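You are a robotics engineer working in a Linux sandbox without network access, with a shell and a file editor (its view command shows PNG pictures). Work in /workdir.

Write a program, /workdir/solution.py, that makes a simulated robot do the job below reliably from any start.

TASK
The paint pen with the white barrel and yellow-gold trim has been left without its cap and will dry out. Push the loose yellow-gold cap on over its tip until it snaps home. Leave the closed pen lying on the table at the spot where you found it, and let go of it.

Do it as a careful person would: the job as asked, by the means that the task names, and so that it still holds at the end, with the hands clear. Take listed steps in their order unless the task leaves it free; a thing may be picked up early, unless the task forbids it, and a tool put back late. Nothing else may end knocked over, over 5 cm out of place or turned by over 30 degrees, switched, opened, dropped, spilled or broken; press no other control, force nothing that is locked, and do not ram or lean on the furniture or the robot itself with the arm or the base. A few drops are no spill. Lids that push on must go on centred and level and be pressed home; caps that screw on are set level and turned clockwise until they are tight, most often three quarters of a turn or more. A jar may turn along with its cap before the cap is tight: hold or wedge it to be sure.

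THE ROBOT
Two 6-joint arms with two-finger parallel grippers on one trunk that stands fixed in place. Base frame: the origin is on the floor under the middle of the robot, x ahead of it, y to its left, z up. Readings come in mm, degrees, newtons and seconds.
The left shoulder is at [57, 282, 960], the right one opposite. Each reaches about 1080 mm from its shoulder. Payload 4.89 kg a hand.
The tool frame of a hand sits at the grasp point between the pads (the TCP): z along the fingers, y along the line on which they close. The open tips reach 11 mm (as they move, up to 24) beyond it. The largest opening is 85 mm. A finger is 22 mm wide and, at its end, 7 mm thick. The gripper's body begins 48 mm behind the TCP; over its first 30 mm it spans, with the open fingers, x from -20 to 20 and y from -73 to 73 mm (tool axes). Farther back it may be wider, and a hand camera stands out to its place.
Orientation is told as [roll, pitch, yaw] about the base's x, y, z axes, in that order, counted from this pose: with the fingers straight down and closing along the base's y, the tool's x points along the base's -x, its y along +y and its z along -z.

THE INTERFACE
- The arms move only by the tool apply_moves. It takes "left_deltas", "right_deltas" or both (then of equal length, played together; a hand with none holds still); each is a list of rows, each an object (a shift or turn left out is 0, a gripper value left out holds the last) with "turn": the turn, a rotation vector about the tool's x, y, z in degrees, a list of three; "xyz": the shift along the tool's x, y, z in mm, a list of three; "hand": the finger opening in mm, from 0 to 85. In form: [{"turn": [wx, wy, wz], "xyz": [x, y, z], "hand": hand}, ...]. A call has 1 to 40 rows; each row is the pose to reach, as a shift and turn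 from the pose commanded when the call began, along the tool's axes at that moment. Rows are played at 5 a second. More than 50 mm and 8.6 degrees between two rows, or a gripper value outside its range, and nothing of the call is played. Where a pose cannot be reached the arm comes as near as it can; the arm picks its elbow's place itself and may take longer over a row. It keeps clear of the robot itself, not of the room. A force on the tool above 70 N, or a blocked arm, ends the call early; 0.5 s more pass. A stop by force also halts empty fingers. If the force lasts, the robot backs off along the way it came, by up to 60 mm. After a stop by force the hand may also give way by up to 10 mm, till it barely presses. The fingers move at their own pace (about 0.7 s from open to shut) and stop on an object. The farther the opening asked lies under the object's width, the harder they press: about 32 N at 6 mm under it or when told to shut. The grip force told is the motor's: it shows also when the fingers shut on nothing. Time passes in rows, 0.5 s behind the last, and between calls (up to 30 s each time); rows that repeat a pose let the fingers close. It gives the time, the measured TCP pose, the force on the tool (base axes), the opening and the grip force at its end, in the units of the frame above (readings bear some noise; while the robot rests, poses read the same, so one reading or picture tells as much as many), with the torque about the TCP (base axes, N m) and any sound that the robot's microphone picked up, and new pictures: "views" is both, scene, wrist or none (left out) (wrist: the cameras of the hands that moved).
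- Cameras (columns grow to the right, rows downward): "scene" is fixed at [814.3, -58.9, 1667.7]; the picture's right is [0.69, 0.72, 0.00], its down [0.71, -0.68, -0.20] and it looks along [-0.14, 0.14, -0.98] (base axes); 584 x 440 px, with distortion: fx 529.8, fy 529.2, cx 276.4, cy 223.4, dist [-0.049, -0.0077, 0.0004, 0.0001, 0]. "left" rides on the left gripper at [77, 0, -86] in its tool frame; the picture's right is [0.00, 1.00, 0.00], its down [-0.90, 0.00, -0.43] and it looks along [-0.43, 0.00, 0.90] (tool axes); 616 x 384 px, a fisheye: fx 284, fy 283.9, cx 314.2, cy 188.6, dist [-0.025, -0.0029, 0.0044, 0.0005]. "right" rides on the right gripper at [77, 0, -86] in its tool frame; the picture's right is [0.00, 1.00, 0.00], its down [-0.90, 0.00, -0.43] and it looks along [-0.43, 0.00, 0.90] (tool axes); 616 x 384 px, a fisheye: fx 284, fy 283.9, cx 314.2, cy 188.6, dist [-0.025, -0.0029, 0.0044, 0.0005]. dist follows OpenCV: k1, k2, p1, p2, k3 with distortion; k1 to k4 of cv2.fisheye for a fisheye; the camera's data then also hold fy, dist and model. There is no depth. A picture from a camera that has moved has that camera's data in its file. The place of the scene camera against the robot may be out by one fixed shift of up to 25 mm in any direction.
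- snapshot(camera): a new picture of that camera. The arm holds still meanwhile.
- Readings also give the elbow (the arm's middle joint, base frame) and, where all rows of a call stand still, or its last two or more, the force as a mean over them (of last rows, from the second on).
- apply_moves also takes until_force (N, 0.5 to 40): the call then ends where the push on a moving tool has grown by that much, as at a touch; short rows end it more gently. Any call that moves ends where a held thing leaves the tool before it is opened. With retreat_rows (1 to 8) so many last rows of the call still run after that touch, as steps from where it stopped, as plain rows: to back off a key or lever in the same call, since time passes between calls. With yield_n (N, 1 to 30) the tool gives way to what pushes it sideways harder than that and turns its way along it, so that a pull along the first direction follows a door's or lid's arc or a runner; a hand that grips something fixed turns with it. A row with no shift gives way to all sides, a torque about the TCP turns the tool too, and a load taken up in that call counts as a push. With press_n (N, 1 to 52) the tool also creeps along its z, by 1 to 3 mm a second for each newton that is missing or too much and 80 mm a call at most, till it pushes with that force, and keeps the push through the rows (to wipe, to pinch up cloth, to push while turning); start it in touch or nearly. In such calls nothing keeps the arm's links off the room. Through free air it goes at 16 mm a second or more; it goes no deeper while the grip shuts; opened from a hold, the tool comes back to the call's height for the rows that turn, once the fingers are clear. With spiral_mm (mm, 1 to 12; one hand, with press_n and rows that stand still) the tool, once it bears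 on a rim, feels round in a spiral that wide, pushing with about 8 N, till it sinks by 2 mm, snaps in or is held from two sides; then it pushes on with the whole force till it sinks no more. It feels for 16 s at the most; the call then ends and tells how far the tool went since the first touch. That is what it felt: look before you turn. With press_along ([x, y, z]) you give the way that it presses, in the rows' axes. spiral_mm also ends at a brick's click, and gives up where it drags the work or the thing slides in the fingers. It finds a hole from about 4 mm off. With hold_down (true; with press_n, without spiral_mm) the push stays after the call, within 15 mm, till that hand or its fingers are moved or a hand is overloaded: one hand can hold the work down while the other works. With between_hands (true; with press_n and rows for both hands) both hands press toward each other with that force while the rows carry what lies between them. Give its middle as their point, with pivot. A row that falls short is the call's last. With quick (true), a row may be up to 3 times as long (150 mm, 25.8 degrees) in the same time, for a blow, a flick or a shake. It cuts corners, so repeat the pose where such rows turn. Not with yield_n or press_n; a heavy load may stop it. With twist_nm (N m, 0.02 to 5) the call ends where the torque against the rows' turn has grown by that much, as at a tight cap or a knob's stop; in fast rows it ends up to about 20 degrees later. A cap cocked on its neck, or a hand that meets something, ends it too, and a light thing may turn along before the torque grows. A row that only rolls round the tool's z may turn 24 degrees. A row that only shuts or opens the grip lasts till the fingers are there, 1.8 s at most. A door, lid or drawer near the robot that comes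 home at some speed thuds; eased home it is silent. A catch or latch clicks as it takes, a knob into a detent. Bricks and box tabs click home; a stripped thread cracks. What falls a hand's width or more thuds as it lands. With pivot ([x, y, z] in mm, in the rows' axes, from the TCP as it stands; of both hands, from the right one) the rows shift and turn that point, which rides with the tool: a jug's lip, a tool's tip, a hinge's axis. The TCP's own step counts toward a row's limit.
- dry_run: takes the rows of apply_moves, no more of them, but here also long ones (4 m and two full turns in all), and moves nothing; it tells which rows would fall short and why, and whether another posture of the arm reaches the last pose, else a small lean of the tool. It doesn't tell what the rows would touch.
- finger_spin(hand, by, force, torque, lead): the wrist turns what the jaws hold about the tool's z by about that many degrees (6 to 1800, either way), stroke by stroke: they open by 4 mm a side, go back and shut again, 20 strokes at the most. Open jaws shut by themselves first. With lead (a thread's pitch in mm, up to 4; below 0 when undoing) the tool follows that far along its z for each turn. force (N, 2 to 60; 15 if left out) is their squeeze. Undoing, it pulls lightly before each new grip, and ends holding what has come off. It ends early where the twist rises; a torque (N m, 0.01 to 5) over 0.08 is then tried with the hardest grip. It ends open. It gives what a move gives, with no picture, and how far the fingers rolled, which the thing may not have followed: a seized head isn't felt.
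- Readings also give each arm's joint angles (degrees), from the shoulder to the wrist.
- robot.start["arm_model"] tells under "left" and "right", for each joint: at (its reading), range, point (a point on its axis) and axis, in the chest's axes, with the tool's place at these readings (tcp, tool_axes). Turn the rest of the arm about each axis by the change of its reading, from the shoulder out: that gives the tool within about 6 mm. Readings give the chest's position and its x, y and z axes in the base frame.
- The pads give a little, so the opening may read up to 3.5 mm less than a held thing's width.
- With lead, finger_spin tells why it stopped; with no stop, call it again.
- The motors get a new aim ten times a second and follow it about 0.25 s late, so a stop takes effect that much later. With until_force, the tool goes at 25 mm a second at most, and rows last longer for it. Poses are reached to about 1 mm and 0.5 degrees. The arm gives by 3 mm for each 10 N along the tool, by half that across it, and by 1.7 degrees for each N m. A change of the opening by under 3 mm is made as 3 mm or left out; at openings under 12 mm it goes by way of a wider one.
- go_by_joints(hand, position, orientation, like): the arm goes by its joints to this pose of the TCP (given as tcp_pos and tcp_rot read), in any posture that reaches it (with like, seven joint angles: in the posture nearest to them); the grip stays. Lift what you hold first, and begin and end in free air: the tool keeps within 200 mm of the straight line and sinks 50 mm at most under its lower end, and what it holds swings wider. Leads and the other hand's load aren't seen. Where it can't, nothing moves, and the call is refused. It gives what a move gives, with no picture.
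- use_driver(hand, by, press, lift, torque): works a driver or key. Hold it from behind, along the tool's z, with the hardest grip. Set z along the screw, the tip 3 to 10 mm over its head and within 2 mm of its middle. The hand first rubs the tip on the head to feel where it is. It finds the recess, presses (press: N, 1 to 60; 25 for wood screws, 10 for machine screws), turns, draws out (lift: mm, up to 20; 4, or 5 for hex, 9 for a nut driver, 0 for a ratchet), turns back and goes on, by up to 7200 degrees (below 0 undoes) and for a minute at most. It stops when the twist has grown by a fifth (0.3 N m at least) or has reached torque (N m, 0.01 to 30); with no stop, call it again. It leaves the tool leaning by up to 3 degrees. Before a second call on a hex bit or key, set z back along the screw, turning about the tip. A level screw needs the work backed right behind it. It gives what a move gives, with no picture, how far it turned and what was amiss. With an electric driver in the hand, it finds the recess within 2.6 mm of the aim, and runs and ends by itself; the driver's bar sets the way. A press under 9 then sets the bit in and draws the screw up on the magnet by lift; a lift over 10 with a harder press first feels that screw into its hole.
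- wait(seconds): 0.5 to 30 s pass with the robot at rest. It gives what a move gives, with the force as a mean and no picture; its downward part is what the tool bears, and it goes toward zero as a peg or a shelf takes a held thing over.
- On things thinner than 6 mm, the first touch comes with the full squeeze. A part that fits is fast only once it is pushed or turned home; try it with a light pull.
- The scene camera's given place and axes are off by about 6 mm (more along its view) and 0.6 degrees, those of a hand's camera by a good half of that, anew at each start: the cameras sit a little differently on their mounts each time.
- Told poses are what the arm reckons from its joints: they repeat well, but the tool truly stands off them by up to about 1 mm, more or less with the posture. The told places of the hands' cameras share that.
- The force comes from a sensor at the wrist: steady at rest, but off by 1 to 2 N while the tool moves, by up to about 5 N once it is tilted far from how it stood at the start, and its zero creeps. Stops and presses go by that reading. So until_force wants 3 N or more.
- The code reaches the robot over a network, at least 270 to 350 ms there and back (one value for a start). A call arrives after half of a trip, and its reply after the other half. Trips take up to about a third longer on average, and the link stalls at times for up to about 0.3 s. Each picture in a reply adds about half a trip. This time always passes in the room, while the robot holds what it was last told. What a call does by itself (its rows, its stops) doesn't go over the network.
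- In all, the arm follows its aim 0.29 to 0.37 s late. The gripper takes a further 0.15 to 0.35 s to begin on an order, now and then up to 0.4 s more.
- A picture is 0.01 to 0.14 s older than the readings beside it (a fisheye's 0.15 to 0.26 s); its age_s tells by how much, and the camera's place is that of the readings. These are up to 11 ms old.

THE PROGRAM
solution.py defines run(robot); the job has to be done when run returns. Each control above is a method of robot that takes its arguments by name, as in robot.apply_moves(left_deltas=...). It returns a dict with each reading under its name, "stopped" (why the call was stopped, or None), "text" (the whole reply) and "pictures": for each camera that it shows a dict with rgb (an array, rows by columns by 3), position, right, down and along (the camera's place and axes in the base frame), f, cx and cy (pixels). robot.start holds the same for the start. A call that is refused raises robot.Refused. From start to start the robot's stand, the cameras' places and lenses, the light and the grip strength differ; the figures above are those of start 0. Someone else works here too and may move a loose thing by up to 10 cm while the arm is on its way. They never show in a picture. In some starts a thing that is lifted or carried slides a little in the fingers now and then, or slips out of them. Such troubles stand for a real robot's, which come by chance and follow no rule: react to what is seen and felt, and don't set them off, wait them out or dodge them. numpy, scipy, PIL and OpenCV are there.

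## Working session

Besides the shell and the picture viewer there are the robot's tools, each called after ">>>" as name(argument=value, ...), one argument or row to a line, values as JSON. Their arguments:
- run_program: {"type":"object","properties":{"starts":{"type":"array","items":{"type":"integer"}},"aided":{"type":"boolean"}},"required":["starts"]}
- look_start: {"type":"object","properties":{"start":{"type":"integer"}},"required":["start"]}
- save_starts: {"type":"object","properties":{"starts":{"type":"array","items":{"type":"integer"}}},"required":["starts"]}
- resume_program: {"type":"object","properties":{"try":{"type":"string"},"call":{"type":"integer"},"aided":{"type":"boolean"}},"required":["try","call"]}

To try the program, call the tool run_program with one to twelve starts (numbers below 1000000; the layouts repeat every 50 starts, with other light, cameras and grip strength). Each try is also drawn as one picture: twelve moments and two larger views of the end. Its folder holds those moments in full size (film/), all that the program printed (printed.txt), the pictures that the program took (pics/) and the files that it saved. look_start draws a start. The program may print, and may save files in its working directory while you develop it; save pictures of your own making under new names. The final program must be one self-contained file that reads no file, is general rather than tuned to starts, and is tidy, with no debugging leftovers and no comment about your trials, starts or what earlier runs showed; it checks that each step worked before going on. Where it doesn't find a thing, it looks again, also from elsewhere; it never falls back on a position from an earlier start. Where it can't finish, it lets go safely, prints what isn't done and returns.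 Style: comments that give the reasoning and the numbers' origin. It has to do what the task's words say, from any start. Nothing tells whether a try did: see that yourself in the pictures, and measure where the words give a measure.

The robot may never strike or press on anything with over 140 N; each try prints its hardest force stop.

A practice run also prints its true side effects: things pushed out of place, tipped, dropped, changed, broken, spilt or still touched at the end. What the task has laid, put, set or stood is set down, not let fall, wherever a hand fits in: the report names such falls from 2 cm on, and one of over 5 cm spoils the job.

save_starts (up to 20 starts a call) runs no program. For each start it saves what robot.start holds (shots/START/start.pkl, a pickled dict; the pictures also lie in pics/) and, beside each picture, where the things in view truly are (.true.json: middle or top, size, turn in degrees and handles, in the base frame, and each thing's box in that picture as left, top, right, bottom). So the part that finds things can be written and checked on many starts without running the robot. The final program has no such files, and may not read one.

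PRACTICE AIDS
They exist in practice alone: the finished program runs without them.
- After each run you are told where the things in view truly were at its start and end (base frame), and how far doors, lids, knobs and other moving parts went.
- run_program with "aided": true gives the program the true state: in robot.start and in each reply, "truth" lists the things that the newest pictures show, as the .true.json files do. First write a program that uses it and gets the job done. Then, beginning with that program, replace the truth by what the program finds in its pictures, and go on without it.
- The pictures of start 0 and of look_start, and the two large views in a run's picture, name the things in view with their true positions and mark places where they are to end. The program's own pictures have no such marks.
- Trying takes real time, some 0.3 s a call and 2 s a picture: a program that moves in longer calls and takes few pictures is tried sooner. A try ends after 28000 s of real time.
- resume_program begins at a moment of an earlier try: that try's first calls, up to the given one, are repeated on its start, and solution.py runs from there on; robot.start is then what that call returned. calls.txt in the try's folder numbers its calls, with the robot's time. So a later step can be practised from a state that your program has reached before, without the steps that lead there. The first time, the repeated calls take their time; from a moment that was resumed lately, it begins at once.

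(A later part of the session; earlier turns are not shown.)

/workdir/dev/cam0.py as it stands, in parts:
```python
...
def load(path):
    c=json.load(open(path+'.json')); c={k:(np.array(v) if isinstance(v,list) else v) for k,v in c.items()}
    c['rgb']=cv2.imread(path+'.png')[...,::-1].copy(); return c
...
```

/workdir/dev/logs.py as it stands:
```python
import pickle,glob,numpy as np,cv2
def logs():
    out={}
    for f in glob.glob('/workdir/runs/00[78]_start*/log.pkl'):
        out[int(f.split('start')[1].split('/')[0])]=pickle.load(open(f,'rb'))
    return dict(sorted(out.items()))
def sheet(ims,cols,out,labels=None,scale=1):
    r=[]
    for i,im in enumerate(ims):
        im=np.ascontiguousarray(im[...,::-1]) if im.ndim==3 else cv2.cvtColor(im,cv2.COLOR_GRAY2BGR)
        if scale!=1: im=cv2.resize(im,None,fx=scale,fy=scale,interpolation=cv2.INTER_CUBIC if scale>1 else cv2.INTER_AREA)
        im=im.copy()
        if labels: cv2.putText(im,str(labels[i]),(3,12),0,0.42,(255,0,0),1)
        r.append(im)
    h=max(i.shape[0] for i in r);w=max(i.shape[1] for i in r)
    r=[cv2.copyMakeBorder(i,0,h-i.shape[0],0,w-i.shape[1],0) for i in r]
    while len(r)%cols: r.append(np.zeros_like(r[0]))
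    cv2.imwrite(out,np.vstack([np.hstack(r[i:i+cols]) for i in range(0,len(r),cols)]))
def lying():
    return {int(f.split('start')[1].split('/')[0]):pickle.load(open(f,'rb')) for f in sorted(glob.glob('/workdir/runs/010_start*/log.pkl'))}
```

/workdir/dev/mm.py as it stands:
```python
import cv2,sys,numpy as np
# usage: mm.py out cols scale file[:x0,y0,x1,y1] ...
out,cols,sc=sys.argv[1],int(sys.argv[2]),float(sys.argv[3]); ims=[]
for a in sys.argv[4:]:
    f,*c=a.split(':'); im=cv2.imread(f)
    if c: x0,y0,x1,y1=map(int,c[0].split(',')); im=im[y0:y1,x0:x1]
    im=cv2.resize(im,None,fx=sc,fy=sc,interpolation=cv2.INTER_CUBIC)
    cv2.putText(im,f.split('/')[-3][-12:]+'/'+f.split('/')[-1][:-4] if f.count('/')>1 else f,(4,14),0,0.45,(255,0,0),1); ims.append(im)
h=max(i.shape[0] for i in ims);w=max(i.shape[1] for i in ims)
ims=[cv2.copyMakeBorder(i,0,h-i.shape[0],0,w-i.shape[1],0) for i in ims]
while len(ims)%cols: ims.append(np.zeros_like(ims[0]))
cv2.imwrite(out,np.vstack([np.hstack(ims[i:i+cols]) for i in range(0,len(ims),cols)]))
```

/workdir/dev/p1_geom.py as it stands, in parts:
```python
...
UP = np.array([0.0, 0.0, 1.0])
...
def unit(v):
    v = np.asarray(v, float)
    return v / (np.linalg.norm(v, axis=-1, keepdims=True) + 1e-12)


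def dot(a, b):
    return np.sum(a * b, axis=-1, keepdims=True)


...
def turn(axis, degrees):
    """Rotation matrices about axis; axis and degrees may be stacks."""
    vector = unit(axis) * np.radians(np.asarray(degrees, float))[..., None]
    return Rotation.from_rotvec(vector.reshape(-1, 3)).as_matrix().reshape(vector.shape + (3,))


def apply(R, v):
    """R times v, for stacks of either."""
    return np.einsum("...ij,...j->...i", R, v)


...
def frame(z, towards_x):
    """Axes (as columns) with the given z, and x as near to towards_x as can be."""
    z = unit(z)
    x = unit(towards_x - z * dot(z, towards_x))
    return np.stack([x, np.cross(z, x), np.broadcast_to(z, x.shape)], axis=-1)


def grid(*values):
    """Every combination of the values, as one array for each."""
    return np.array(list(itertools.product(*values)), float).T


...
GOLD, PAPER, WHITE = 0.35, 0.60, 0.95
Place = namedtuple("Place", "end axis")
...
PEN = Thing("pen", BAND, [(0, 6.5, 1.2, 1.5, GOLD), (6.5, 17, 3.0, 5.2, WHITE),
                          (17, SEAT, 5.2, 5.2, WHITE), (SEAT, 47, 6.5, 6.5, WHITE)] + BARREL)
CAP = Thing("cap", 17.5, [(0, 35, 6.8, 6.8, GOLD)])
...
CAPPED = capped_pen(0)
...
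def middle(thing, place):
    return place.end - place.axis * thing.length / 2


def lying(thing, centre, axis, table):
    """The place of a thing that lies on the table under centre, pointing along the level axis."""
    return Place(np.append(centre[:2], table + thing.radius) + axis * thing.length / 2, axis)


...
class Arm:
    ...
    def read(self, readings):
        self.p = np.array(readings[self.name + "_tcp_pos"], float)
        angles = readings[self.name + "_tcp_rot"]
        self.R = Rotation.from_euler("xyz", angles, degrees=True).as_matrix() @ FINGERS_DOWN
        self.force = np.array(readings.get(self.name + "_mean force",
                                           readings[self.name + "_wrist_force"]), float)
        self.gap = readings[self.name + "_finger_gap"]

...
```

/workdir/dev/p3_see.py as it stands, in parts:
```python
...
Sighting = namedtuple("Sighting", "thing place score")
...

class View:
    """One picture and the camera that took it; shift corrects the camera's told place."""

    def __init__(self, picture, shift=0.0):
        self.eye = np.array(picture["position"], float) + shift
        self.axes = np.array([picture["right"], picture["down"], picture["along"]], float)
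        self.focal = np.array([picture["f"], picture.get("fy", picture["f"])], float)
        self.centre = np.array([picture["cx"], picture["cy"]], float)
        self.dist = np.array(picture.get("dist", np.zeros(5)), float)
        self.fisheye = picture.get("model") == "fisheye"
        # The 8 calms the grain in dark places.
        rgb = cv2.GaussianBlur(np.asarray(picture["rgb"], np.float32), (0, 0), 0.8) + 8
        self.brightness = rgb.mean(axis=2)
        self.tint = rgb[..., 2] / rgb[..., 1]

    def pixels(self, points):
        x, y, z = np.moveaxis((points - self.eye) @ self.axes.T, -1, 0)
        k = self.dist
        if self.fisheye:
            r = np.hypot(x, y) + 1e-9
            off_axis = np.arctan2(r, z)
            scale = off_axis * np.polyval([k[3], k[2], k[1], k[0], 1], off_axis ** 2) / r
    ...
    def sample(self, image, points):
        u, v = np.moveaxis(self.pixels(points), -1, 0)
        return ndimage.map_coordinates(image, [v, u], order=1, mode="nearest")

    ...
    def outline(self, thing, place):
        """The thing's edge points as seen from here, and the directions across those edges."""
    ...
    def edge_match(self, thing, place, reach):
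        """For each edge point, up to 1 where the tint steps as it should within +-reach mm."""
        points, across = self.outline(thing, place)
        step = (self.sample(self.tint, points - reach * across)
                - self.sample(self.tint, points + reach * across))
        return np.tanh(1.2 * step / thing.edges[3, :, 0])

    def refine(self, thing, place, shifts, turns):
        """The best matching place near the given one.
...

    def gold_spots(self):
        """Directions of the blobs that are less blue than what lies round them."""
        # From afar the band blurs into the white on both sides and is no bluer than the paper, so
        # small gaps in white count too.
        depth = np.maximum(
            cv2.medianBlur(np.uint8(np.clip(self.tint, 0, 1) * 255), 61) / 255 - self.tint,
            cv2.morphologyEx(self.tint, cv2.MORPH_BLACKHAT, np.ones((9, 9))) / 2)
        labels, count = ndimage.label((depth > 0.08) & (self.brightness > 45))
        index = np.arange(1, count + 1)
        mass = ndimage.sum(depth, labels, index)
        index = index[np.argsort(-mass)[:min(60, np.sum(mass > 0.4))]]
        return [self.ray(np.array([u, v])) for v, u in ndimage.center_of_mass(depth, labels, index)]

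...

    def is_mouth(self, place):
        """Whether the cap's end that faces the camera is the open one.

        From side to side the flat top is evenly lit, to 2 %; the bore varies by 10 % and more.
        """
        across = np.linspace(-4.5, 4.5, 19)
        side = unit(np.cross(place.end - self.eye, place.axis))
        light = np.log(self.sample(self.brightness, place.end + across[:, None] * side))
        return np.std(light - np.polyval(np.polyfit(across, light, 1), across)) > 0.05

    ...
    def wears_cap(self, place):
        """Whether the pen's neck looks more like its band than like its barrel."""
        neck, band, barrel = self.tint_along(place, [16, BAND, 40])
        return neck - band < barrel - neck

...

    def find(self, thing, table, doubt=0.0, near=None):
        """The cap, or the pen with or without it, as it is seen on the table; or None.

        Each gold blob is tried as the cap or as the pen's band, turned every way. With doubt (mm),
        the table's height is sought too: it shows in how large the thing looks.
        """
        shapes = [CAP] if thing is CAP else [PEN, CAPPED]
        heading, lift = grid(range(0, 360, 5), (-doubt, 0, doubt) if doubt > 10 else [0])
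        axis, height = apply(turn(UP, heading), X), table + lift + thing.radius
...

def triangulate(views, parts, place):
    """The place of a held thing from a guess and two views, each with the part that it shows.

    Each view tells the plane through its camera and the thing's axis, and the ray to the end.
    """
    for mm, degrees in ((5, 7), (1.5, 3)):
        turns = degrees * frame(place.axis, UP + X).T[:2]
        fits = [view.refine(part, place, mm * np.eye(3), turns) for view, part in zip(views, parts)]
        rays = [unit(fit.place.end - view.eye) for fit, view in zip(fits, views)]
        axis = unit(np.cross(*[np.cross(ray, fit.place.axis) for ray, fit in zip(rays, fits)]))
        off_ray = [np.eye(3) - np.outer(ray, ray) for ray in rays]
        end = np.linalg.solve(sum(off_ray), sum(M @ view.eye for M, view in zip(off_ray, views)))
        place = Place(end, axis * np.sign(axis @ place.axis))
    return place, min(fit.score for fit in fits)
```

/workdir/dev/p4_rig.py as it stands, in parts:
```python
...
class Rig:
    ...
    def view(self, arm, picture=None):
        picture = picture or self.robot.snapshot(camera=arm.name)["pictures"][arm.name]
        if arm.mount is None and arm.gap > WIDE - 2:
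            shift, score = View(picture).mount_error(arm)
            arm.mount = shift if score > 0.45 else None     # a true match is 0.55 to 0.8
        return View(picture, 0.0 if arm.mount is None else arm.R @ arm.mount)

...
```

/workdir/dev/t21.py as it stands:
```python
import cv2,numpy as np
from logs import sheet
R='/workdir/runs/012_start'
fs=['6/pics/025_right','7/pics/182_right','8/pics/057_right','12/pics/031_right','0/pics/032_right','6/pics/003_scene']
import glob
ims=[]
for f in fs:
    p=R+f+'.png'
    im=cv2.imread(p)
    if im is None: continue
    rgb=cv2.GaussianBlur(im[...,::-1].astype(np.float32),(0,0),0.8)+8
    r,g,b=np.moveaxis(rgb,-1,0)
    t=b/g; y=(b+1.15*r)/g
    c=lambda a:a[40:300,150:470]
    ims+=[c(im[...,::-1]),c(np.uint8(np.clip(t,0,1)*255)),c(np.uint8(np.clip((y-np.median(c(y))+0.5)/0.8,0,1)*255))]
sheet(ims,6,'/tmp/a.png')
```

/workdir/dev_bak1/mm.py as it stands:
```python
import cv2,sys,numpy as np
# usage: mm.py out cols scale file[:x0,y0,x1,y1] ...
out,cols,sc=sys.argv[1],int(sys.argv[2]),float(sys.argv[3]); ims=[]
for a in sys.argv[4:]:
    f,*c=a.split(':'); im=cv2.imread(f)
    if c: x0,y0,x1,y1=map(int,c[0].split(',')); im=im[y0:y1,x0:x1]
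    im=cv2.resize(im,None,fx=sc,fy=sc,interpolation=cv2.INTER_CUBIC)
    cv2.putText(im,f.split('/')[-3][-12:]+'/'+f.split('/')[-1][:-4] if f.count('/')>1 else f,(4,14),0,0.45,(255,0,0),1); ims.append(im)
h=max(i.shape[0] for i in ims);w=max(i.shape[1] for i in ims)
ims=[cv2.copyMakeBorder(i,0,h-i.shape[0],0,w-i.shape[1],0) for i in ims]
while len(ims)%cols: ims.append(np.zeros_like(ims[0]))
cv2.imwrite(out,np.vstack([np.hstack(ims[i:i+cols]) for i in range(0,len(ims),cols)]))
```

```bash
cd /workdir; R=runs/012_start2/pics; python dev/mm.py /tmp/a.png 3 1 $R/017_left.png $R/039_left.png $R/048_left.png $R/066_left.png $R/074_left.png $R/116_left.png; cat dev/t11.py | head -30; cat dev/t18.py | head -50
```

```text
exec(open('p1_geom.py').read()+open('p3_see.py').read())
from logs import *
L=logs(); np.set_printoptions(precision=1,suppress=True)
def mount(s,c):
    st=pickle.load(open(f'/workdir/shots/{s}/start.pkl','rb')); return View(st['pictures'][c]).mount_error(Arm(c,st))
if __name__=='__main__':
  E=[];C=[]
  for s in L:
    (ml,sl),(mr,sr)=mount(s,'left'),mount(s,'right')
    print(s,ml,round(sl,2),mr,round(sr,2),end=' | ')
    for x in L[s]:
        if x['tag'] in('pen130','pen25'):
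            v=View(x['pic'],x['L'][1]@ml); c=np.array(x['truth']['paint pen']['centre']); c[2]=766.5
            a=max(v.find([PEN],760,10,c,120),key=lambda z:z.score)
            print(middle(PEN,a.place)-c,end=' ')
            if a.score>0.6: E.append(x['L'][1].T@(middle(PEN,a.place)-c))
        if x['tag'] in('cap130','cap25'):
            v=View(x['pic'],x['R'][1]@mr); c=np.array(x['truth']['pen cap']['centre']); c[2]=777.5
            a=max(v.find([CAP],760,0,c,120),key=lambda z:z.score)
            print((middle(CAP,a.place)-c)[:2],round(a.score,2),end=' '); C.append(middle(CAP,a.place)-c)
    print()
  print(np.mean(E,0),np.std(E,0),np.mean(C,0),np.std(C,0))
exec(open('t11.py').read().split("if __name__")[0])
import json,time
t0=time.time()
for s in range(40):
    st=pickle.load(open(f'/workdir/shots/{s}/start.pkl','rb')); T={}
    for c in('scene','left','right'):
        for t in json.load(open(f'/workdir/shots/{s}/pics/000_{c}.true.json'))['things']: T[t['name']]=t
    pen=np.array(T['paint pen']['centre']); cap=np.array(T['pen cap']['centre']) if 'pen cap' in T else pen+[9,-212,11]
    o=[]
    for c in('scene','left','right'):
        v=View(st['pictures'][c]); a=v.find(PEN,750,50); b=v.find(CAP,760)
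        o.append((a and f'{a.thing.name[:3]} {np.linalg.norm((middle(PEN,a.place)-pen)[:2]):.0f} {a.score:.2f}',b and f'{"st" if stands(b.place) else "ly"} {np.linalg.norm((middle(CAP,b.place)-cap)[:2]):.0f} {b.score:.2f}'))
    print(s,*[f'{a} / {b} |' for a,b in o], '%.2f %.2f'%(mount(s,'left')[1],mount(s,'right')[1]))
print(time.time()-t0)
for s in L:
    ml,mr=mount(s,'left')[0],mount(s,'right')[0]; print(s,end=' ')
    for x in L[s]:
        if x['tag'] in('cap130','cap60','cap25'):
            b=View(x['pic'],x['R'][1]@mr).find(CAP,760); print(b and (stands(b.place).item(),round(float(np.linalg.norm(middle(CAP,b.place)-x['truth']['pen cap']['centre'])),1)),end=' ')
        if x['tag']=='laid50':
            v=View(x['pic'],x['L'][1]@ml); a=v.find(PEN,760); print(a.thing.name,round(v.cap_gap(a.place),2),end=' ')
    print()
```

View /tmp/a.png

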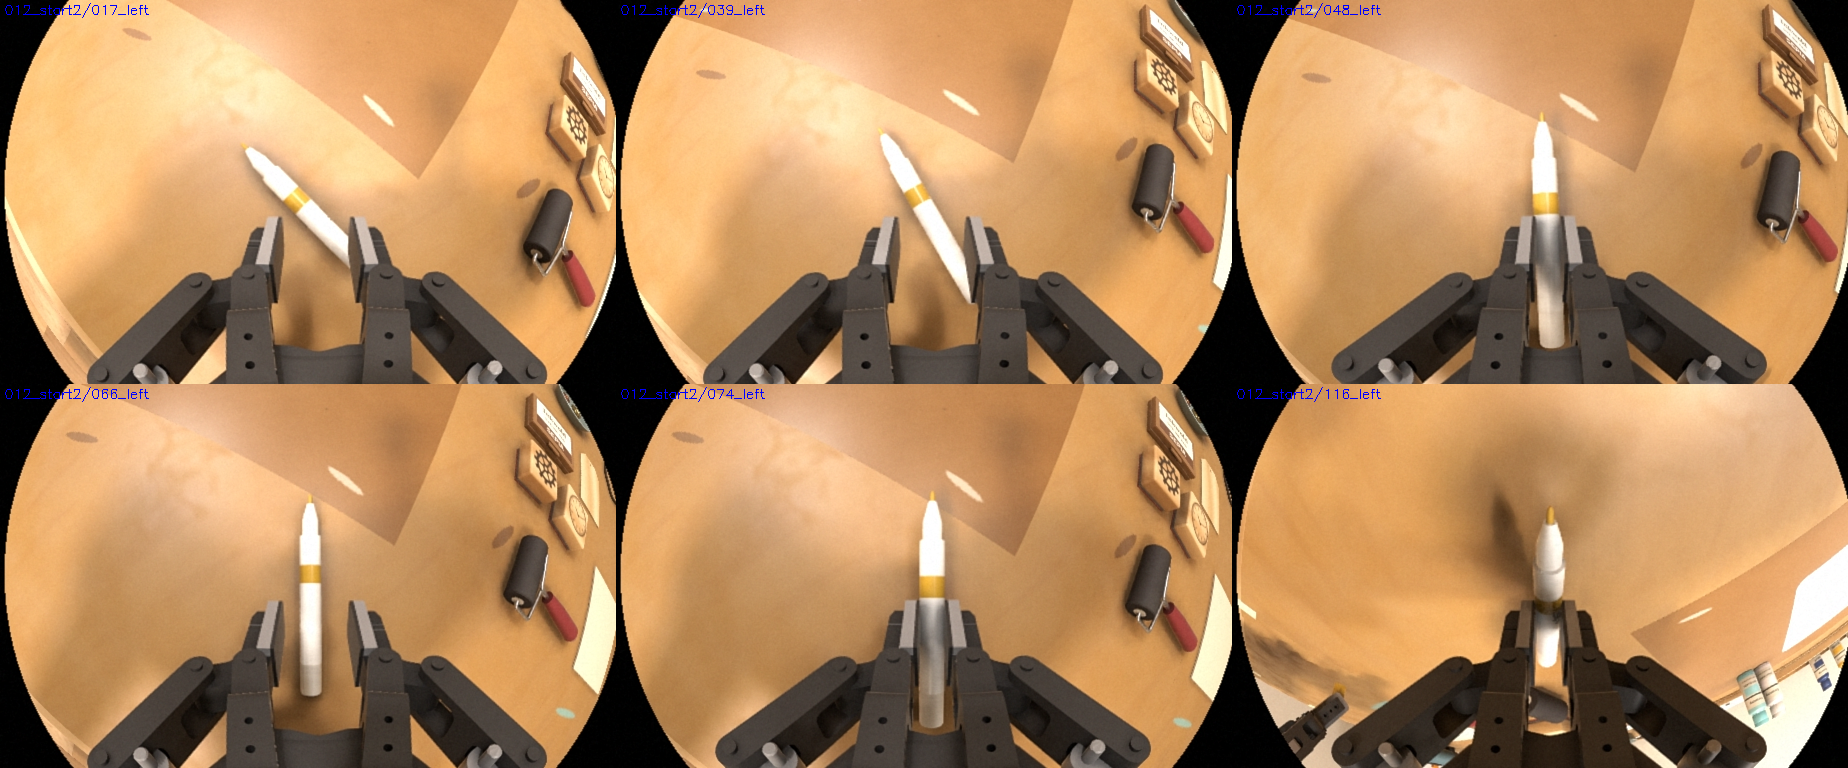

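```bash
cd /workdir/dev; python - <<'EOF'
def sub(f,a,b):
    s=open(f).read(); assert s.count(a)==1,(f,a,s.count(a)); open(f,'w').write(s.replace(a,b))
def block(f,a,b,new):
    s=open(f).read(); i=s.index(a); j=s.index(b,i); open(f,'w').write(s[:i]+new+s[j:])
sub('p3_see.py','''        self.tint = rgb[..., 2] / rgb[..., 1]
''','''        self.tint = rgb[..., 2] / rgb[..., 1]
        # A glint on the glossy cap adds white. With some red mixed in, white and paper come out
        # alike, so the whole cap stands out; the scale keeps GOLD and PAPER as they are.
        self.cap_tint = 0.7 * (self.tint + 1.15 * rgb[..., 0] / rgb[..., 1]) - 0.9

    def tint_for(self, thing):
        return self.cap_tint if thing.name == CAP.name else self.tint
''')
sub('p3_see.py','''        step = (self.sample(self.tint, points - reach * across)
                - self.sample(self.tint, points + reach * across))
''','''        tint = self.tint_for(thing)
        step = self.sample(tint, points - reach * across) - self.sample(tint, points + reach * across)
''')
block('p3_see.py','    def gold_spots','    def is_mouth','''    def gold_spots(self, thing):
        """Directions of the blobs that are more golden than what lies round them."""
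        tint = self.tint_for(thing)
        depth = cv2.medianBlur(np.uint8(np.clip(tint, 0, 1) * 255), 61) / 255 - tint
        if thing is not CAP:
            # From afar the band blurs into the white on both sides and is no less blue than the
            # paper, so small gaps in white count too.
            depth = np.maximum(depth, cv2.morphologyEx(tint, cv2.MORPH_BLACKHAT, np.ones((9, 9))) / 2)
        labels, count = ndimage.label((depth > 0.08) & (self.brightness > 45))
        index = np.arange(1, count + 1)
        mass = ndimage.sum(depth, labels, index)
        index = index[np.argsort(-mass)[:min(60, np.sum(mass > 0.4))]]
        return [self.ray(np.array([u, v])) for v, u in ndimage.center_of_mass(depth, labels, index)]

    def gold_on_paper(self, place):
        """Whether a supposed cap is less blue than a ring round it, and that is plain paper."""
        centre = middle(CAP, place)
        outward = apply(frame(centre - self.eye, Y), apply(turn(Z, np.arange(0, 360, 10)), X))
        halves = np.tanh(30 * dot(outward, place.axis)) * place.axis * CAP.length / 2
        ring = centre + halves + outward * (CAP.radius + 5)
        tint, light = self.sample(self.tint, ring), self.sample(self.brightness, ring)
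        tint = tint[light > 0.45 * np.median(light)]        # the dark fingers may be near
        usual = np.median(tint)
        inside = np.percentile(self.sample(self.tint, centre + 0.6 * halves + 3.5 * outward), 25)
        return (inside < usual - 0.08 and abs(usual - PAPER) < 0.25
                and np.mean(np.abs(tint - usual) < 0.1) > 0.75)

''')
block('p3_see.py','    def find(','def triangulate','''    def find(self, thing, table, doubt=0.0, near=None, earlier=()):
        """The cap, or the pen with or without it, as it is seen on the table; or None.

        Each gold blob is tried as the cap or as the pen's band, turned every way. With doubt (mm),
        the table's height is sought too: it shows in how large the thing looks. From a slant a
        standing cap looks like one that lies pointing away; earlier views from elsewhere decide.
        """
        shapes = [CAP] if thing is CAP else [PEN, CAPPED]
        heading, lift = grid(range(0, 360, 5), (-doubt, 0, doubt) if doubt > 10 else [0])
        axis, height = apply(turn(UP, heading), X), table + lift + thing.radius
        if thing is CAP:        # it may also stand, mouth down
            axis, height = np.vstack([axis, -UP]), np.append(height, table + CAP.gold)
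        guesses = []
        for ray, shape in itertools.product(self.gold_spots(thing), shapes):
            blob = self.eye + ray * ((height - self.eye[2]) / min(ray[2], -1e-3))[:, None]
            # A thing is moved by 100 mm at most, and may roll a little farther.
            if ray[2] > -0.2 or (near is not None and np.linalg.norm(blob[0] - near) > 180):
                continue
            end = blob + axis * shape.gold
            score = self.edge_match(shape, Place(end, axis), 3.5).mean(axis=-1)
            for k in {np.argmax(score[:len(heading)]), np.argmax(score), len(score) - (thing is CAP)}:
                if k < len(score) and (thing is not CAP or self.gold_on_paper(Place(end[k], axis[k]))):
                    guesses.append(Sighting(shape, Place(end[k], axis[k]), score[k]))
        sightings = []
        for shape, place, _ in sorted(guesses, key=lambda guess: -guess.score)[:5]:
            sight = middle(shape, place) - self.eye
            shifts = np.array([3 * X, 3 * Y, sight / sight[2] * doubt / 2])
            seen = self.refine(shape, place, shifts, 4 * UP[None])
            # In full sight the pen matches by 0.5 to 0.75 and the cap by 0.7 to 0.9. Where a thing
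            # is expected, less will do: the fingers may hide some of it.
            if seen.score > (0.6 if thing is CAP else 0.47) - (0 if near is None else 0.12):
                sightings.append(seen)
        if not sightings:
            return None
        seen = max(sightings, key=lambda s: s.score + sum(
            view.edge_match(s.thing, s.place, 3).mean() for view in earlier))
        if thing is CAP:
            return seen
        return seen._replace(thing=CAPPED if self.wears_cap(seen.place) else PEN)


''')
sub('p3_see.py','''            for k in {np.argmax(score[:len(heading)]), np.argmax(score), len(score) - (thing is CAP)}:
                if k < len(score) and (thing is not CAP or self.gold_on_paper(Place(end[k], axis[k]))):
''','''            for k in [np.argmax(score[:len(heading)]), *range(len(heading), len(score))]:
                if thing is not CAP or self.gold_on_paper(Place(end[k], axis[k])):
''')
EOF
cat > t23.py <<'EOF'
exec(open('p1_geom.py').read()+open('p3_see.py').read())
import cv2,json,glob,pickle
np.set_printoptions(precision=1,suppress=True)
def pic(f):
    d=json.load(open(f[:-4]+'.json')); d['rgb']=cv2.imread(f)[...,::-1]; return d
if __name__=='__main__':
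  for s in (0,1,2,6,7,8,12,16):
    print('start',s)
    for f in sorted(glob.glob(f'/workdir/runs/012_start{s}/pics/*_right.png'))[1:16]:
        v=View(pic(f)); r=v.find(CAP,760.3)
        print('  ',f[-13:-4],r and (middle(CAP,r.place),r.place.axis*100,round(float(r.score),2)))
EOF
python t23.py
```

```text
start 0
   025_right None
   029_right None
   031_right None
   034_right None
   040_right None
   050_right None
   053_right None
start 1
   025_right None
   028_right None
   030_right None
   032_right None
   039_right None
   049_right None
   052_right None
start 2
   078_right None
   081_right None
   083_right None
   085_right None
   091_right None
   125_right None
   128_right None
start 6
   025_right None
   030_right None
   033_right None
   035_right None
   039_right None
   042_right None
   044_right None
   047_right None
   049_right None
   052_right None
   054_right None
   056_right None
   063_right None
   072_right None
   076_right None
start 7
   073_right (array([ 977.9, -101.3,  777.8]), array([   0.,    0., -100.]), 0.62)
   076_right None
   078_right None
   080_right None
   087_right None
   148_right (array([ 955.3, -133. ,  767.1]), array([-99.7,   8.3,   0. ]), 0.69)
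   151_right None
   178_right (array([ 954.7, -134. ,  767.1]), array([-99.7,   7.3,   0. ]), 0.68)
   180_right None
   182_right None
   186_right (array([ 954.9, -134. ,  767.1]), array([-99.6,   9.2,   0. ]), 0.68)
   189_right None
   191_right None
   195_right (array([ 954.9, -134. ,  767.1]), array([-99.7,   7.3,   0. ]), 0.68)
   197_right None
start 8
   025_right (array([ 930.6, -101.6,  777.8]), array([   0.,    0., -100.]), 0.62)
   028_right None
   030_right None
   032_right None
   039_right None
   054_right (array([913. , -62. , 767.1]), array([42.1, 90.7,  0. ]), 0.73)
   057_right (array([909.9, -69.5, 777.8]), array([   0.,    0., -100.]), 0.61)
   059_right (array([913.3, -62. , 767.1]), array([-41.7, -90.9,   0. ]), 0.73)
   062_right None
   064_right (array([913.1, -61.9, 767.1]), array([-42.2, -90.7,   0. ]), 0.73)
   067_right (array([914.7, -59.9, 767.1]), array([40.3, 91.5,  0. ]), 0.6)
   069_right (array([913.3, -61.8, 767.1]), array([41.8, 90.8,  0. ]), 0.73)
   072_right None
   074_right (array([913.1, -61.9, 767.1]), array([41.6, 90.9,  0. ]), 0.73)
   077_right None
start 12
   031_right None
start 16
   026_right None
   028_right None
   031_right None
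   033_right None
   039_right None
   049_right None
   052_right None
```

```bash
cd /workdir/dev; cat > t24.py <<'EOF'
exec(open('t23.py').read().split("if __name__")[0])
np.set_printoptions(precision=2,suppress=True)
for s,c in ((0,(880,-99)),(1,(880,-49)),(2,(980,-99)),(6,(880,-49)),(8,(930,-99)),(12,(980,-99)),(16,(880,-49))):
    st=pickle.load(open(f'/workdir/shots/{s}/start.pkl','rb'))
    for f in sorted(glob.glob(f'/workdir/runs/012_start{s}/pics/*_right.png'))[1:5]:
        v=View(pic(f)); r=v.refine(CAP,Place(np.array([*c,760.]),-UP),3*np.eye(3)[:2],UP[None])
        pts,ac=v.outline(CAP,r.place)
        i,o=pts-3*ac,pts+3*ac
        rgb=cv2.GaussianBlur(pic(f)['rgb'].astype(np.float32),(0,0),.8)
        print(s,f[-13:-10],round(r.score,2),v.gold_on_paper(r.place),'tint',np.array([np.median(v.sample(v.tint,x)) for x in(i,o)]),'cap_tint',np.array([np.median(v.sample(v.cap_tint,x)) for x in(i,o)]),[[int(np.median(v.sample(rgb[...,k],x))) for k in range(3)] for x in (i,o)])
EOF
python t24.py
```

```text
0 025 0.51 True tint [0.34 0.72] cap_tint [0.5  0.63] [[223, 155, 46], [216, 166, 115]]
0 029 0.39 True tint [0.35 0.63] cap_tint [0.53 0.61] [[186, 126, 38], [210, 156, 90]]
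0 031 0.3 True tint [0.34 0.62] cap_tint [0.56 0.61] [[140, 92, 27], [183, 135, 75]]
0 034 0.27 True tint [0.36 0.63] cap_tint [0.58 0.61] [[132, 85, 24], [181, 134, 77]]
1 025 0.57 True tint [0.35 0.73] cap_tint [0.49 0.65] [[214, 152, 46], [207, 159, 113]]
1 028 0.45 True tint [0.35 0.65] cap_tint [0.52 0.63] [[173, 120, 37], [196, 144, 85]]
1 030 0.36 True tint [0.35 0.65] cap_tint [0.56 0.63] [[137, 90, 28], [176, 129, 77]]
1 032 0.33 True tint [0.37 0.65] cap_tint [0.58 0.63] [[115, 74, 21], [167, 124, 74]]
2 078 0.59 True tint [0.37 0.71] cap_tint [0.47 0.62] [[224, 162, 53], [228, 178, 125]]
2 081 0.46 True tint [0.36 0.63] cap_tint [0.49 0.61] [[178, 125, 40], [196, 147, 86]]
2 083 0.35 True tint [0.36 0.64] cap_tint [0.54 0.61] [[145, 98, 32], [190, 142, 82]]
2 085 0.28 True tint [0.38 0.64] cap_tint [0.55 0.6 ] [[139, 93, 31], [199, 148, 87]]
6 025 0.54 True tint [0.36 0.76] cap_tint [0.51 0.66] [[215, 150, 46], [204, 155, 113]]
6 030 0.56 True tint [0.52 0.76] cap_tint [0.49 0.66] [[220, 168, 85], [200, 151, 110]]
6 033 0.56 True tint [0.36 0.76] cap_tint [0.51 0.66] [[233, 164, 51], [216, 165, 121]]
6 035 0.33 True tint [0.35 0.77] cap_tint [0.61 0.63] [[149, 96, 29], [230, 185, 140]]
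8 025 0.62 True tint [0.39 0.77] cap_tint [0.47 0.65] [[174, 128, 45], [166, 131, 99]]
8 028 0.52 True tint [0.38 0.68] cap_tint [0.49 0.63] [[118, 83, 26], [140, 105, 66]]
8 030 0.44 True tint [0.38 0.67] cap_tint [0.52 0.63] [[104, 71, 22], [134, 101, 63]]
8 032 0.45 True tint [0.39 0.67] cap_tint [0.53 0.63] [[89, 60, 18], [130, 97, 58]]
12 031 0.55 True tint [0.34 0.69] cap_tint [0.49 0.62] [[229, 162, 49], [223, 171, 118]]
16 026 0.59 True tint [0.36 0.74] cap_tint [0.46 0.62] [[207, 152, 49], [206, 164, 121]]
16 028 0.47 True tint [0.35 0.65] cap_tint [0.48 0.6 ] [[170, 121, 38], [195, 149, 90]]
16 031 0.39 True tint [0.36 0.65] cap_tint [0.52 0.6 ] [[148, 101, 33], [195, 149, 90]]
16 033 0.37 True tint [0.36 0.65] cap_tint [0.53 0.6 ] [[130, 88, 27], [183, 139, 84]]
```

```bash
cd /workdir/dev; python - <<'EOF'
def sub(f,a,b):
    s=open(f).read(); assert s.count(a)==1,(f,a,s.count(a)); open(f,'w').write(s.replace(a,b))
def block(f,a,b,new):
    s=open(f).read(); i=s.index(a); j=s.index(b,i); open(f,'w').write(s[:i]+new+s[j:])
block('p3_see.py','        # A glint on the glossy cap','    def tint_for','''        # A glint on the glossy cap adds white and hides its tint, but leaves it yellower than the
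        # paper. With 1.15 of red to the blue, white and paper come out alike, and gold 0.2 less.
        yellow = shortfall((self.tint + 1.15 * rgb[..., 0] / rgb[..., 1]) / 3, 101) * 3
        glint = np.clip(yellow / 0.12 - 0.5, 0, 1) * np.clip(self.brightness / 30 - 3, 0, 1)
        self.cap_tint = self.tint + glint * (GOLD - self.tint)

''')
sub('p3_see.py','''        depth = cv2.medianBlur(np.uint8(np.clip(tint, 0, 1) * 255), 61) / 255 - tint
''','''        depth = shortfall(tint, 61)
''')
sub('p3_see.py','''class View:''','''def shortfall(image, width):
    """How far each pixel lies under the median of the square round it; values from 0 to 1."""
    return cv2.medianBlur(np.uint8(np.clip(image, 0, 1) * 255 + 0.5), width) / 255 - image


class View:''')
EOF
python t23.py; sed -i 's/y=(b+1.15\*r)\/g/y=View({"rgb":im[...,::-1],"position":[0,0,0],"right":0,"down":0,"along":0,"f":1,"cx":0,"cy":0}).cap_tint/; s/c(np.uint8(np.clip((y-np.median(c(y))+0.5)\/0.8,0,1)\*255))/c(np.uint8(np.clip(y,0,1)*255))/; s/0\/pics\/032_right/0\/pics\/040_right/' t21.py; sed -i "1i exec(open('p1_geom.py').read()+open('p3_see.py').read())" t21.py; python t21.py
```

```text
start 0
   025_right (array([ 879.3, -102.1,  777.8]), array([   0.,    0., -100.]), 0.92)
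   029_right (array([ 878.1, -100.9,  777.8]), array([   0.,    0., -100.]), 0.83)
   031_right (array([ 878. , -100.4,  777.8]), array([   0.,    0., -100.]), 0.77)
   034_right (array([ 877.6, -100.2,  777.8]), array([   0.,    0., -100.]), 0.69)
   040_right None
   050_right (array([869.5, 393.8, 777.8]), array([   0.,    0., -100.]), 0.9)
   053_right (array([858.5, 412.1, 767.1]), array([ 10.9, -99.4,   0. ]), 0.77)
start 1
   025_right (array([881.8, -51.8, 777.8]), array([   0.,    0., -100.]), 0.92)
   028_right (array([881.7, -52.3, 777.8]), array([   0.,    0., -100.]), 0.85)
   030_right (array([881.3, -51.9, 777.8]), array([   0.,    0., -100.]), 0.8)
   032_right (array([880.3, -51.3, 777.8]), array([   0.,    0., -100.]), 0.71)
   039_right None
   049_right None
   052_right None
start 2
   078_right (array([978.5, -99.6, 777.8]), array([   0.,    0., -100.]), 0.91)
   081_right (array([978. , -99. , 777.8]), array([   0.,    0., -100.]), 0.85)
   083_right (array([977.8, -98.7, 777.8]), array([   0.,    0., -100.]), 0.78)
   085_right (array([976.9, -98.7, 777.8]), array([   0.,    0., -100.]), 0.71)
   091_right None
   125_right None
   128_right (array([892. , 243.5, 767.1]), array([ 32.8, -94.5,   0. ]), 0.62)
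start 6
   025_right (array([875.8, -53. , 777.8]), array([   0.,    0., -100.]), 0.93)
   030_right (array([875.8, -53. , 777.8]), array([   0.,    0., -100.]), 0.92)
   033_right (array([876. , -52.9, 777.8]), array([   0.,    0., -100.]), 0.92)
   035_right (array([876.3, -43.7, 777.8]), array([   0.,    0., -100.]), 0.96)
   039_right (array([1590. ,   47.8,  767.1]), array([-77.8,  62.9,   0. ]), 0.71)
   042_right (array([1576.4,   77.8,  767.1]), array([-72.9,  68.4,   0. ]), 0.83)
   044_right None
   047_right (array([1571. ,   56.9,  767.1]), array([ 69.4, -72. ,   0. ]), 0.86)
   049_right (array([880.5, -52.8, 777.8]), array([   0.,    0., -100.]), 0.9)
   052_right (array([872.9, -51. , 777.8]), array([   0.,    0., -100.]), 0.85)
   054_right (array([873.6, -50.7, 777.8]), array([   0.,    0., -100.]), 0.78)
   056_right (array([874. , -50.8, 777.8]), array([   0.,    0., -100.]), 0.66)
   063_right None
   072_right None
   076_right None
start 7
   073_right (array([ 977.7, -101.4,  777.8]), array([   0.,    0., -100.]), 0.93)
   076_right (array([ 976.1, -100.4,  777.8]), array([   0.,    0., -100.]), 0.88)
   078_right (array([ 976.1, -100. ,  777.8]), array([   0.,    0., -100.]), 0.83)
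   080_right (array([976. , -99.9, 777.8]), array([   0.,    0., -100.]), 0.74)
   087_right None
   148_right (array([ 955.4, -132.5,  767.1]), array([-99.5,  10.2,   0. ]), 0.9)
   151_right (array([1045.5,  134.6,  767.1]), array([-60.5, -79.6,   0. ]), 0.74)
   178_right (array([ 955. , -133.5,  767.1]), array([-99.6,   9.4,   0. ]), 0.9)
   180_right (array([1040.4,  168.5,  767.1]), array([-54.2, -84. ,   0. ]), 0.81)
   182_right (array([ 953.4, -133.4,  767.1]), array([-99.8,   6.2,   0. ]), 0.87)
   186_right (array([ 955.2, -133.4,  767.1]), array([-99.4,  11.1,   0. ]), 0.89)
   189_right (array([1042. ,  169.5,  767.1]), array([57.6, 81.8,  0. ]), 0.83)
   191_right (array([ 955. , -133.1,  767.1]), array([-99.7,   7.2,   0. ]), 0.86)
   195_right (array([ 955.2, -133.4,  767.1]), array([99.5, -9.5,  0. ]), 0.9)
   197_right (array([1040.9,  169. ,  767.1]), array([55.7, 83.1,  0. ]), 0.78)
start 8
   025_right (array([ 930.4, -101.7,  777.8]), array([   0.,    0., -100.]), 0.93)
   028_right (array([ 928.2, -102.2,  777.8]), array([   0.,    0., -100.]), 0.85)
   030_right (array([ 927.7, -101.8,  777.8]), array([   0.,    0., -100.]), 0.82)
   032_right (array([ 927.4, -101.9,  777.8]), array([   0.,    0., -100.]), 0.73)
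   039_right None
   054_right (array([912.8, -62.4, 767.1]), array([41.6, 91. ,  0. ]), 0.96)
   057_right (array([914.5, -60.1, 767.1]), array([-41.7, -90.9,   0. ]), 0.93)
   059_right (array([913. , -62.5, 767.1]), array([-41.5, -91. ,   0. ]), 0.96)
   062_right (array([914.8, -60.2, 767.1]), array([42. , 90.8,  0. ]), 0.92)
   064_right (array([912.9, -62.2, 767.1]), array([-42.8, -90.4,   0. ]), 0.96)
   067_right (array([914.7, -60.1, 767.1]), array([41.9, 90.8,  0. ]), 0.93)
   069_right (array([913. , -62.3, 767.1]), array([-41.8, -90.9,   0. ]), 0.96)
   072_right (array([914.6, -60.2, 767.1]), array([41.8, 90.8,  0. ]), 0.93)
   074_right (array([912.8, -62.4, 767.1]), array([-42. , -90.8,   0. ]), 0.96)
   077_right (array([914.7, -59.9, 767.1]), array([-41.7, -90.9,   0. ]), 0.93)
start 12
   031_right (array([980.1, -98.9, 777.8]), array([   0.,    0., -100.]), 0.89)
start 16
   026_right (array([879.2, -51.4, 777.8]), array([   0.,    0., -100.]), 0.93)
   028_right (array([877.4, -50.8, 777.8]), array([   0.,    0., -100.]), 0.86)
   031_right (array([877. , -50.7, 777.8]), array([   0.,    0., -100.]), 0.82)
   033_right (array([876.4, -50.8, 777.8]), array([   0.,    0., -100.]), 0.75)
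   039_right None
   049_right None
   052_right None
```

View /tmp/a.png

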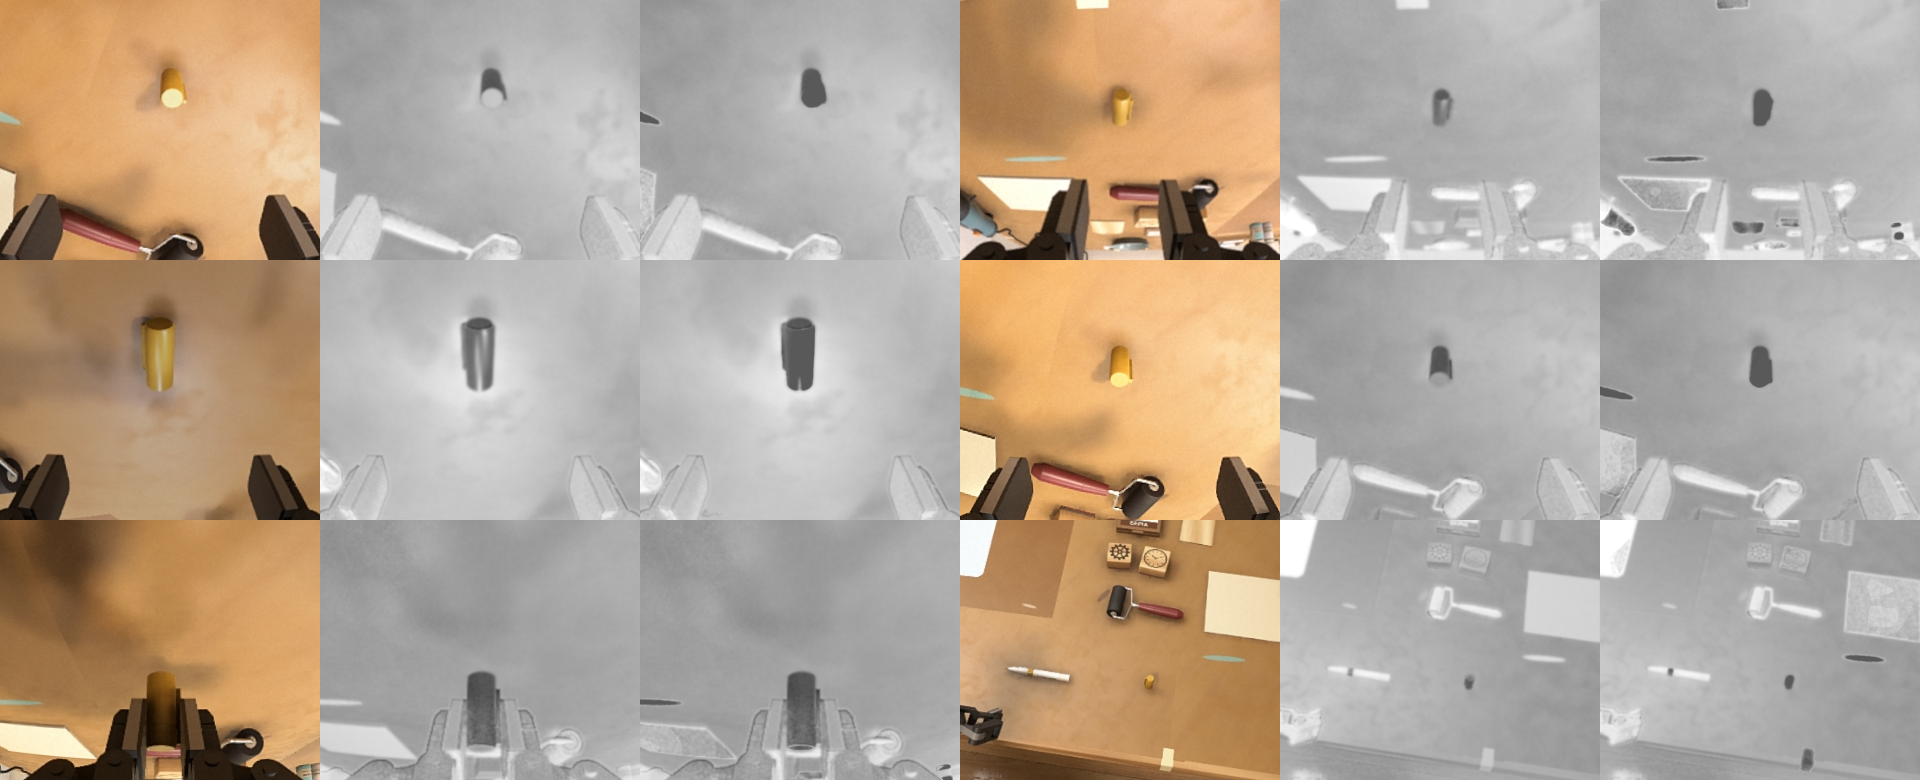

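```bash
cd /workdir/dev; cat > t25.py <<'EOF'
exec(open('t23.py').read().split("if __name__")[0])
np.set_printoptions(precision=2,suppress=True)
for f in ('151','180','189'):
    v=View(pic(f'/workdir/runs/012_start7/pics/{f}_right.png'))
    r=v.refine(CAP,lying(CAP,np.array([955,-133,0.]),unit([-1,.09,0]),760.3),3*np.eye(3)[:2],4*UP[None]); place=r.place
    print(middle(CAP,place),r.score,v.gold_on_paper(place))
    centre = middle(CAP, place)
    outward = apply(frame(centre - v.eye, Y), apply(turn(Z, np.arange(0, 360, 10)), X))
    halves = np.tanh(30 * dot(outward, place.axis)) * place.axis * CAP.length / 2
    print(v.sample(v.tint,centre+halves+outward*11.8))
    for ray in v.gold_spots(CAP)[:4]: print(v.eye+ray*(767-v.eye[2])/ray[2],end=' ')
    print()
EOF
python t25.py
```

```text
[ 953.66 -133.6   767.1 ] 0.6502826184441635 True
[0.75 0.69 0.69 0.68 0.68 0.67 0.67 0.66 0.66 0.66 0.66 0.65 0.65 0.66
 0.65 0.65 0.66 0.67 0.68 0.69 0.69 0.68 0.69 0.69 0.69 0.69 0.68 0.69
 0.68 0.68 0.69 0.69 0.69 0.71 0.7  0.72]
[ 952.01 -132.54  767.  ] [1478.21  570.54  767.  ] [1374.92 -167.08  767.  ] [1039.36  128.73  767.  ] 
[ 953.8  -133.48  767.1 ] 0.6509743899660159 True
[0.74 0.68 0.69 0.68 0.69 0.68 0.67 0.67 0.66 0.66 0.66 0.65 0.65 0.66
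 0.65 0.66 0.66 0.66 0.69 0.69 0.68 0.68 0.69 0.68 0.68 0.68 0.68 0.69
 0.68 0.68 0.69 0.68 0.68 0.69 0.71 0.71]
[ 952.23 -132.39  767.  ] [1477.47  574.23  767.  ] [1375.76 -166.64  767.  ] [1036.26  164.04  767.  ] 
[ 954.07 -133.89  767.1 ] 0.646972522430626 True
[0.74 0.7  0.68 0.68 0.67 0.68 0.67 0.67 0.67 0.67 0.66 0.66 0.66 0.65
 0.65 0.66 0.66 0.66 0.68 0.69 0.69 0.68 0.68 0.68 0.68 0.68 0.68 0.67
 0.68 0.68 0.69 0.68 0.69 0.7  0.7  0.72]
[ 952.44 -132.81  767.  ] [1483.81  581.59  767.  ] [1380.02 -168.01  767.  ] [1345.07  -66.51  767.  ] 
```

```bash
cd /workdir/dev; python - <<'EOF'
def sub(f,a,b):
    s=open(f).read(); assert s.count(a)==1,(f,a,s.count(a)); open(f,'w').write(s.replace(a,b))
def block(f,a,b,new):
    s=open(f).read(); i=s.index(a); j=s.index(b,i); open(f,'w').write(s[:i]+new+s[j:])
sub('p3_see.py','''        seen = max(sightings, key=lambda s: s.score + sum(
            view.edge_match(s.thing, s.place, 3).mean() for view in earlier))
''','''
        def merit(seen):
            astray = 0 if near is None else np.linalg.norm(middle(seen.thing, seen.place) - near)
            return seen.score - astray / 400 + sum(
                view.edge_match(seen.thing, seen.place, 3).mean() for view in earlier)

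        seen = max(sightings, key=merit)
''')
sub('p3_see.py','''            # In full sight the pen matches by 0.5 to 0.75 and the cap by 0.7 to 0.9. Where''','''            # In full sight the pen matches by 0.5 to 0.75 and the cap by 0.65 to 0.95. Where''')
EOF
sed -i 's/^for s in L:$/for s in []:/' t18.py; python t18.py
```

```text
0 pen 19 0.60 / st 21 0.87 | None / ly 1473 0.93 | None / ly 514 0.64 | 0.74 0.68
1 pen 2 0.63 / st 7 0.87 | None / st 1 0.79 | None / st 5 0.91 | 0.77 0.66
2 pen 2 0.62 / st 1 0.89 | pen 12 0.59 / None | None / st 1 0.88 | 0.72 0.60
3 pen 3 0.59 / st 6 0.87 | None / ly 1480 0.83 | None / None | 0.75 0.66
4 pen 6 0.61 / st 8 0.91 | pen 29 0.52 / st 6 0.86 | None / st 5 0.91 | 0.77 0.61
5 pen 7 0.62 / st 3 0.85 | pen 6 0.52 / st 16 0.79 | None / ly 15 0.71 | 0.75 0.69
6 pen 12 0.51 / st 27 0.90 | None / None | None / st 2 0.95 | 0.70 0.69
7 pen 10 0.56 / st 11 0.88 | pen 9 0.55 / None | None / st 4 0.94 | 0.64 0.68
8 pen 14 0.57 / st 1 0.92 | None / st 20 0.84 | None / st 10 0.92 | 0.74 0.66
9 pen 4 0.59 / st 4 0.92 | pen 8 0.54 / None | None / None | 0.66 0.66
10 pen 12 0.57 / st 18 0.91 | pen 2 0.53 / None | None / None | 0.73 0.69
11 pen 4 0.63 / st 9 0.87 | pen 4 0.62 / st 7 0.81 | None / st 11 0.89 | 0.72 0.57
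12 pen 2 0.58 / st 3 0.83 | pen 9 0.56 / ly 226 0.61 | None / None | 0.66 0.68
13 pen 7 0.59 / st 12 0.90 | None / st 10 0.84 | None / st 6 0.96 | 0.74 0.69
14 pen 9 0.54 / st 11 0.89 | pen 4 0.58 / None | None / ly 231 0.67 | 0.71 0.67
15 pen 9 0.62 / st 8 0.88 | None / st 4 0.79 | None / st 0 0.90 | 0.77 0.66
16 pen 9 0.53 / st 5 0.89 | pen 7 0.55 / ly 1470 0.89 | None / st 2 0.91 | 0.74 0.63
17 pen 14 0.56 / st 15 0.92 | pen 8 0.54 / None | None / None | 0.62 0.68
18 pen 3 0.62 / st 7 0.87 | None / ly 225 0.64 | None / st 2 0.92 | 0.75 0.58
19 pen 12 0.58 / st 11 0.88 | pen 4 0.55 / None | None / ly 393 0.61 | 0.65 0.68
20 pen 6 0.61 / st 5 0.92 | None / ly 1524 0.94 | None / None | 0.76 0.67
21 pen 16 0.53 / st 16 0.91 | pen 12 0.57 / None | None / st 3 0.93 | 0.77 0.70
22 pen 11 0.55 / st 10 0.86 | pen 10 0.50 / st 821 0.87 | None / st 4 0.89 | 0.63 0.56
23 pen 6 0.60 / st 3 0.86 | None / st 19 0.81 | None / None | 0.76 0.65
24 pen 10 0.55 / st 12 0.91 | pen 9 0.59 / None | None / st 5 0.90 | 0.65 0.62
25 pen 1 0.61 / st 2 0.88 | None / st 6 0.81 | None / None | 0.75 0.67
26 pen 9 0.54 / st 13 0.87 | None / st 5 0.78 | None / st 11 0.87 | 0.76 0.58
27 pen 5 0.55 / st 6 0.91 | pen 8 0.58 / ly 1476 0.88 | None / ly 8 0.87 | 0.75 0.60
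28 pen 4 0.61 / st 4 0.90 | pen 8 0.55 / None | None / st 3 0.87 | 0.62 0.67
29 pen 14 0.56 / st 12 0.91 | pen 9 0.52 / None | None / st 7 0.90 | 0.64 0.56
30 pen 9 0.62 / st 9 0.89 | pen 9 0.56 / None | None / st 6 0.88 | 0.68 0.58
31 pen 7 0.51 / st 9 0.91 | pen 5 0.55 / None | None / st 8 0.89 | 0.72 0.61
32 pen 12 0.59 / st 12 0.91 | pen 5 0.55 / None | None / None | 0.72 0.70
33 pen 6 0.60 / st 4 0.89 | pen 15 0.58 / None | None / st 2 0.91 | 0.71 0.64
34 pen 13 0.59 / st 10 0.88 | pen 11 0.58 / ly 1321 0.79 | None / None | 0.76 0.71
35 pen 12 0.55 / st 8 0.92 | None / None | None / None | 0.75 0.69
36 pen 6 0.59 / st 11 0.88 | pen 9 0.61 / None | None / st 2 0.91 | 0.76 0.63
37 pen 6 0.58 / st 8 0.87 | None / st 12 0.81 | None / st 9 0.88 | 0.77 0.69
38 pen 9 0.58 / st 9 0.88 | pen 10 0.57 / ly 94 0.67 | None / st 12 0.90 | 0.64 0.68
39 pen 13 0.60 / st 22 0.87 | pen 1 0.60 / None | None / st 11 0.89 | 0.77 0.68
142.52096462249756
```

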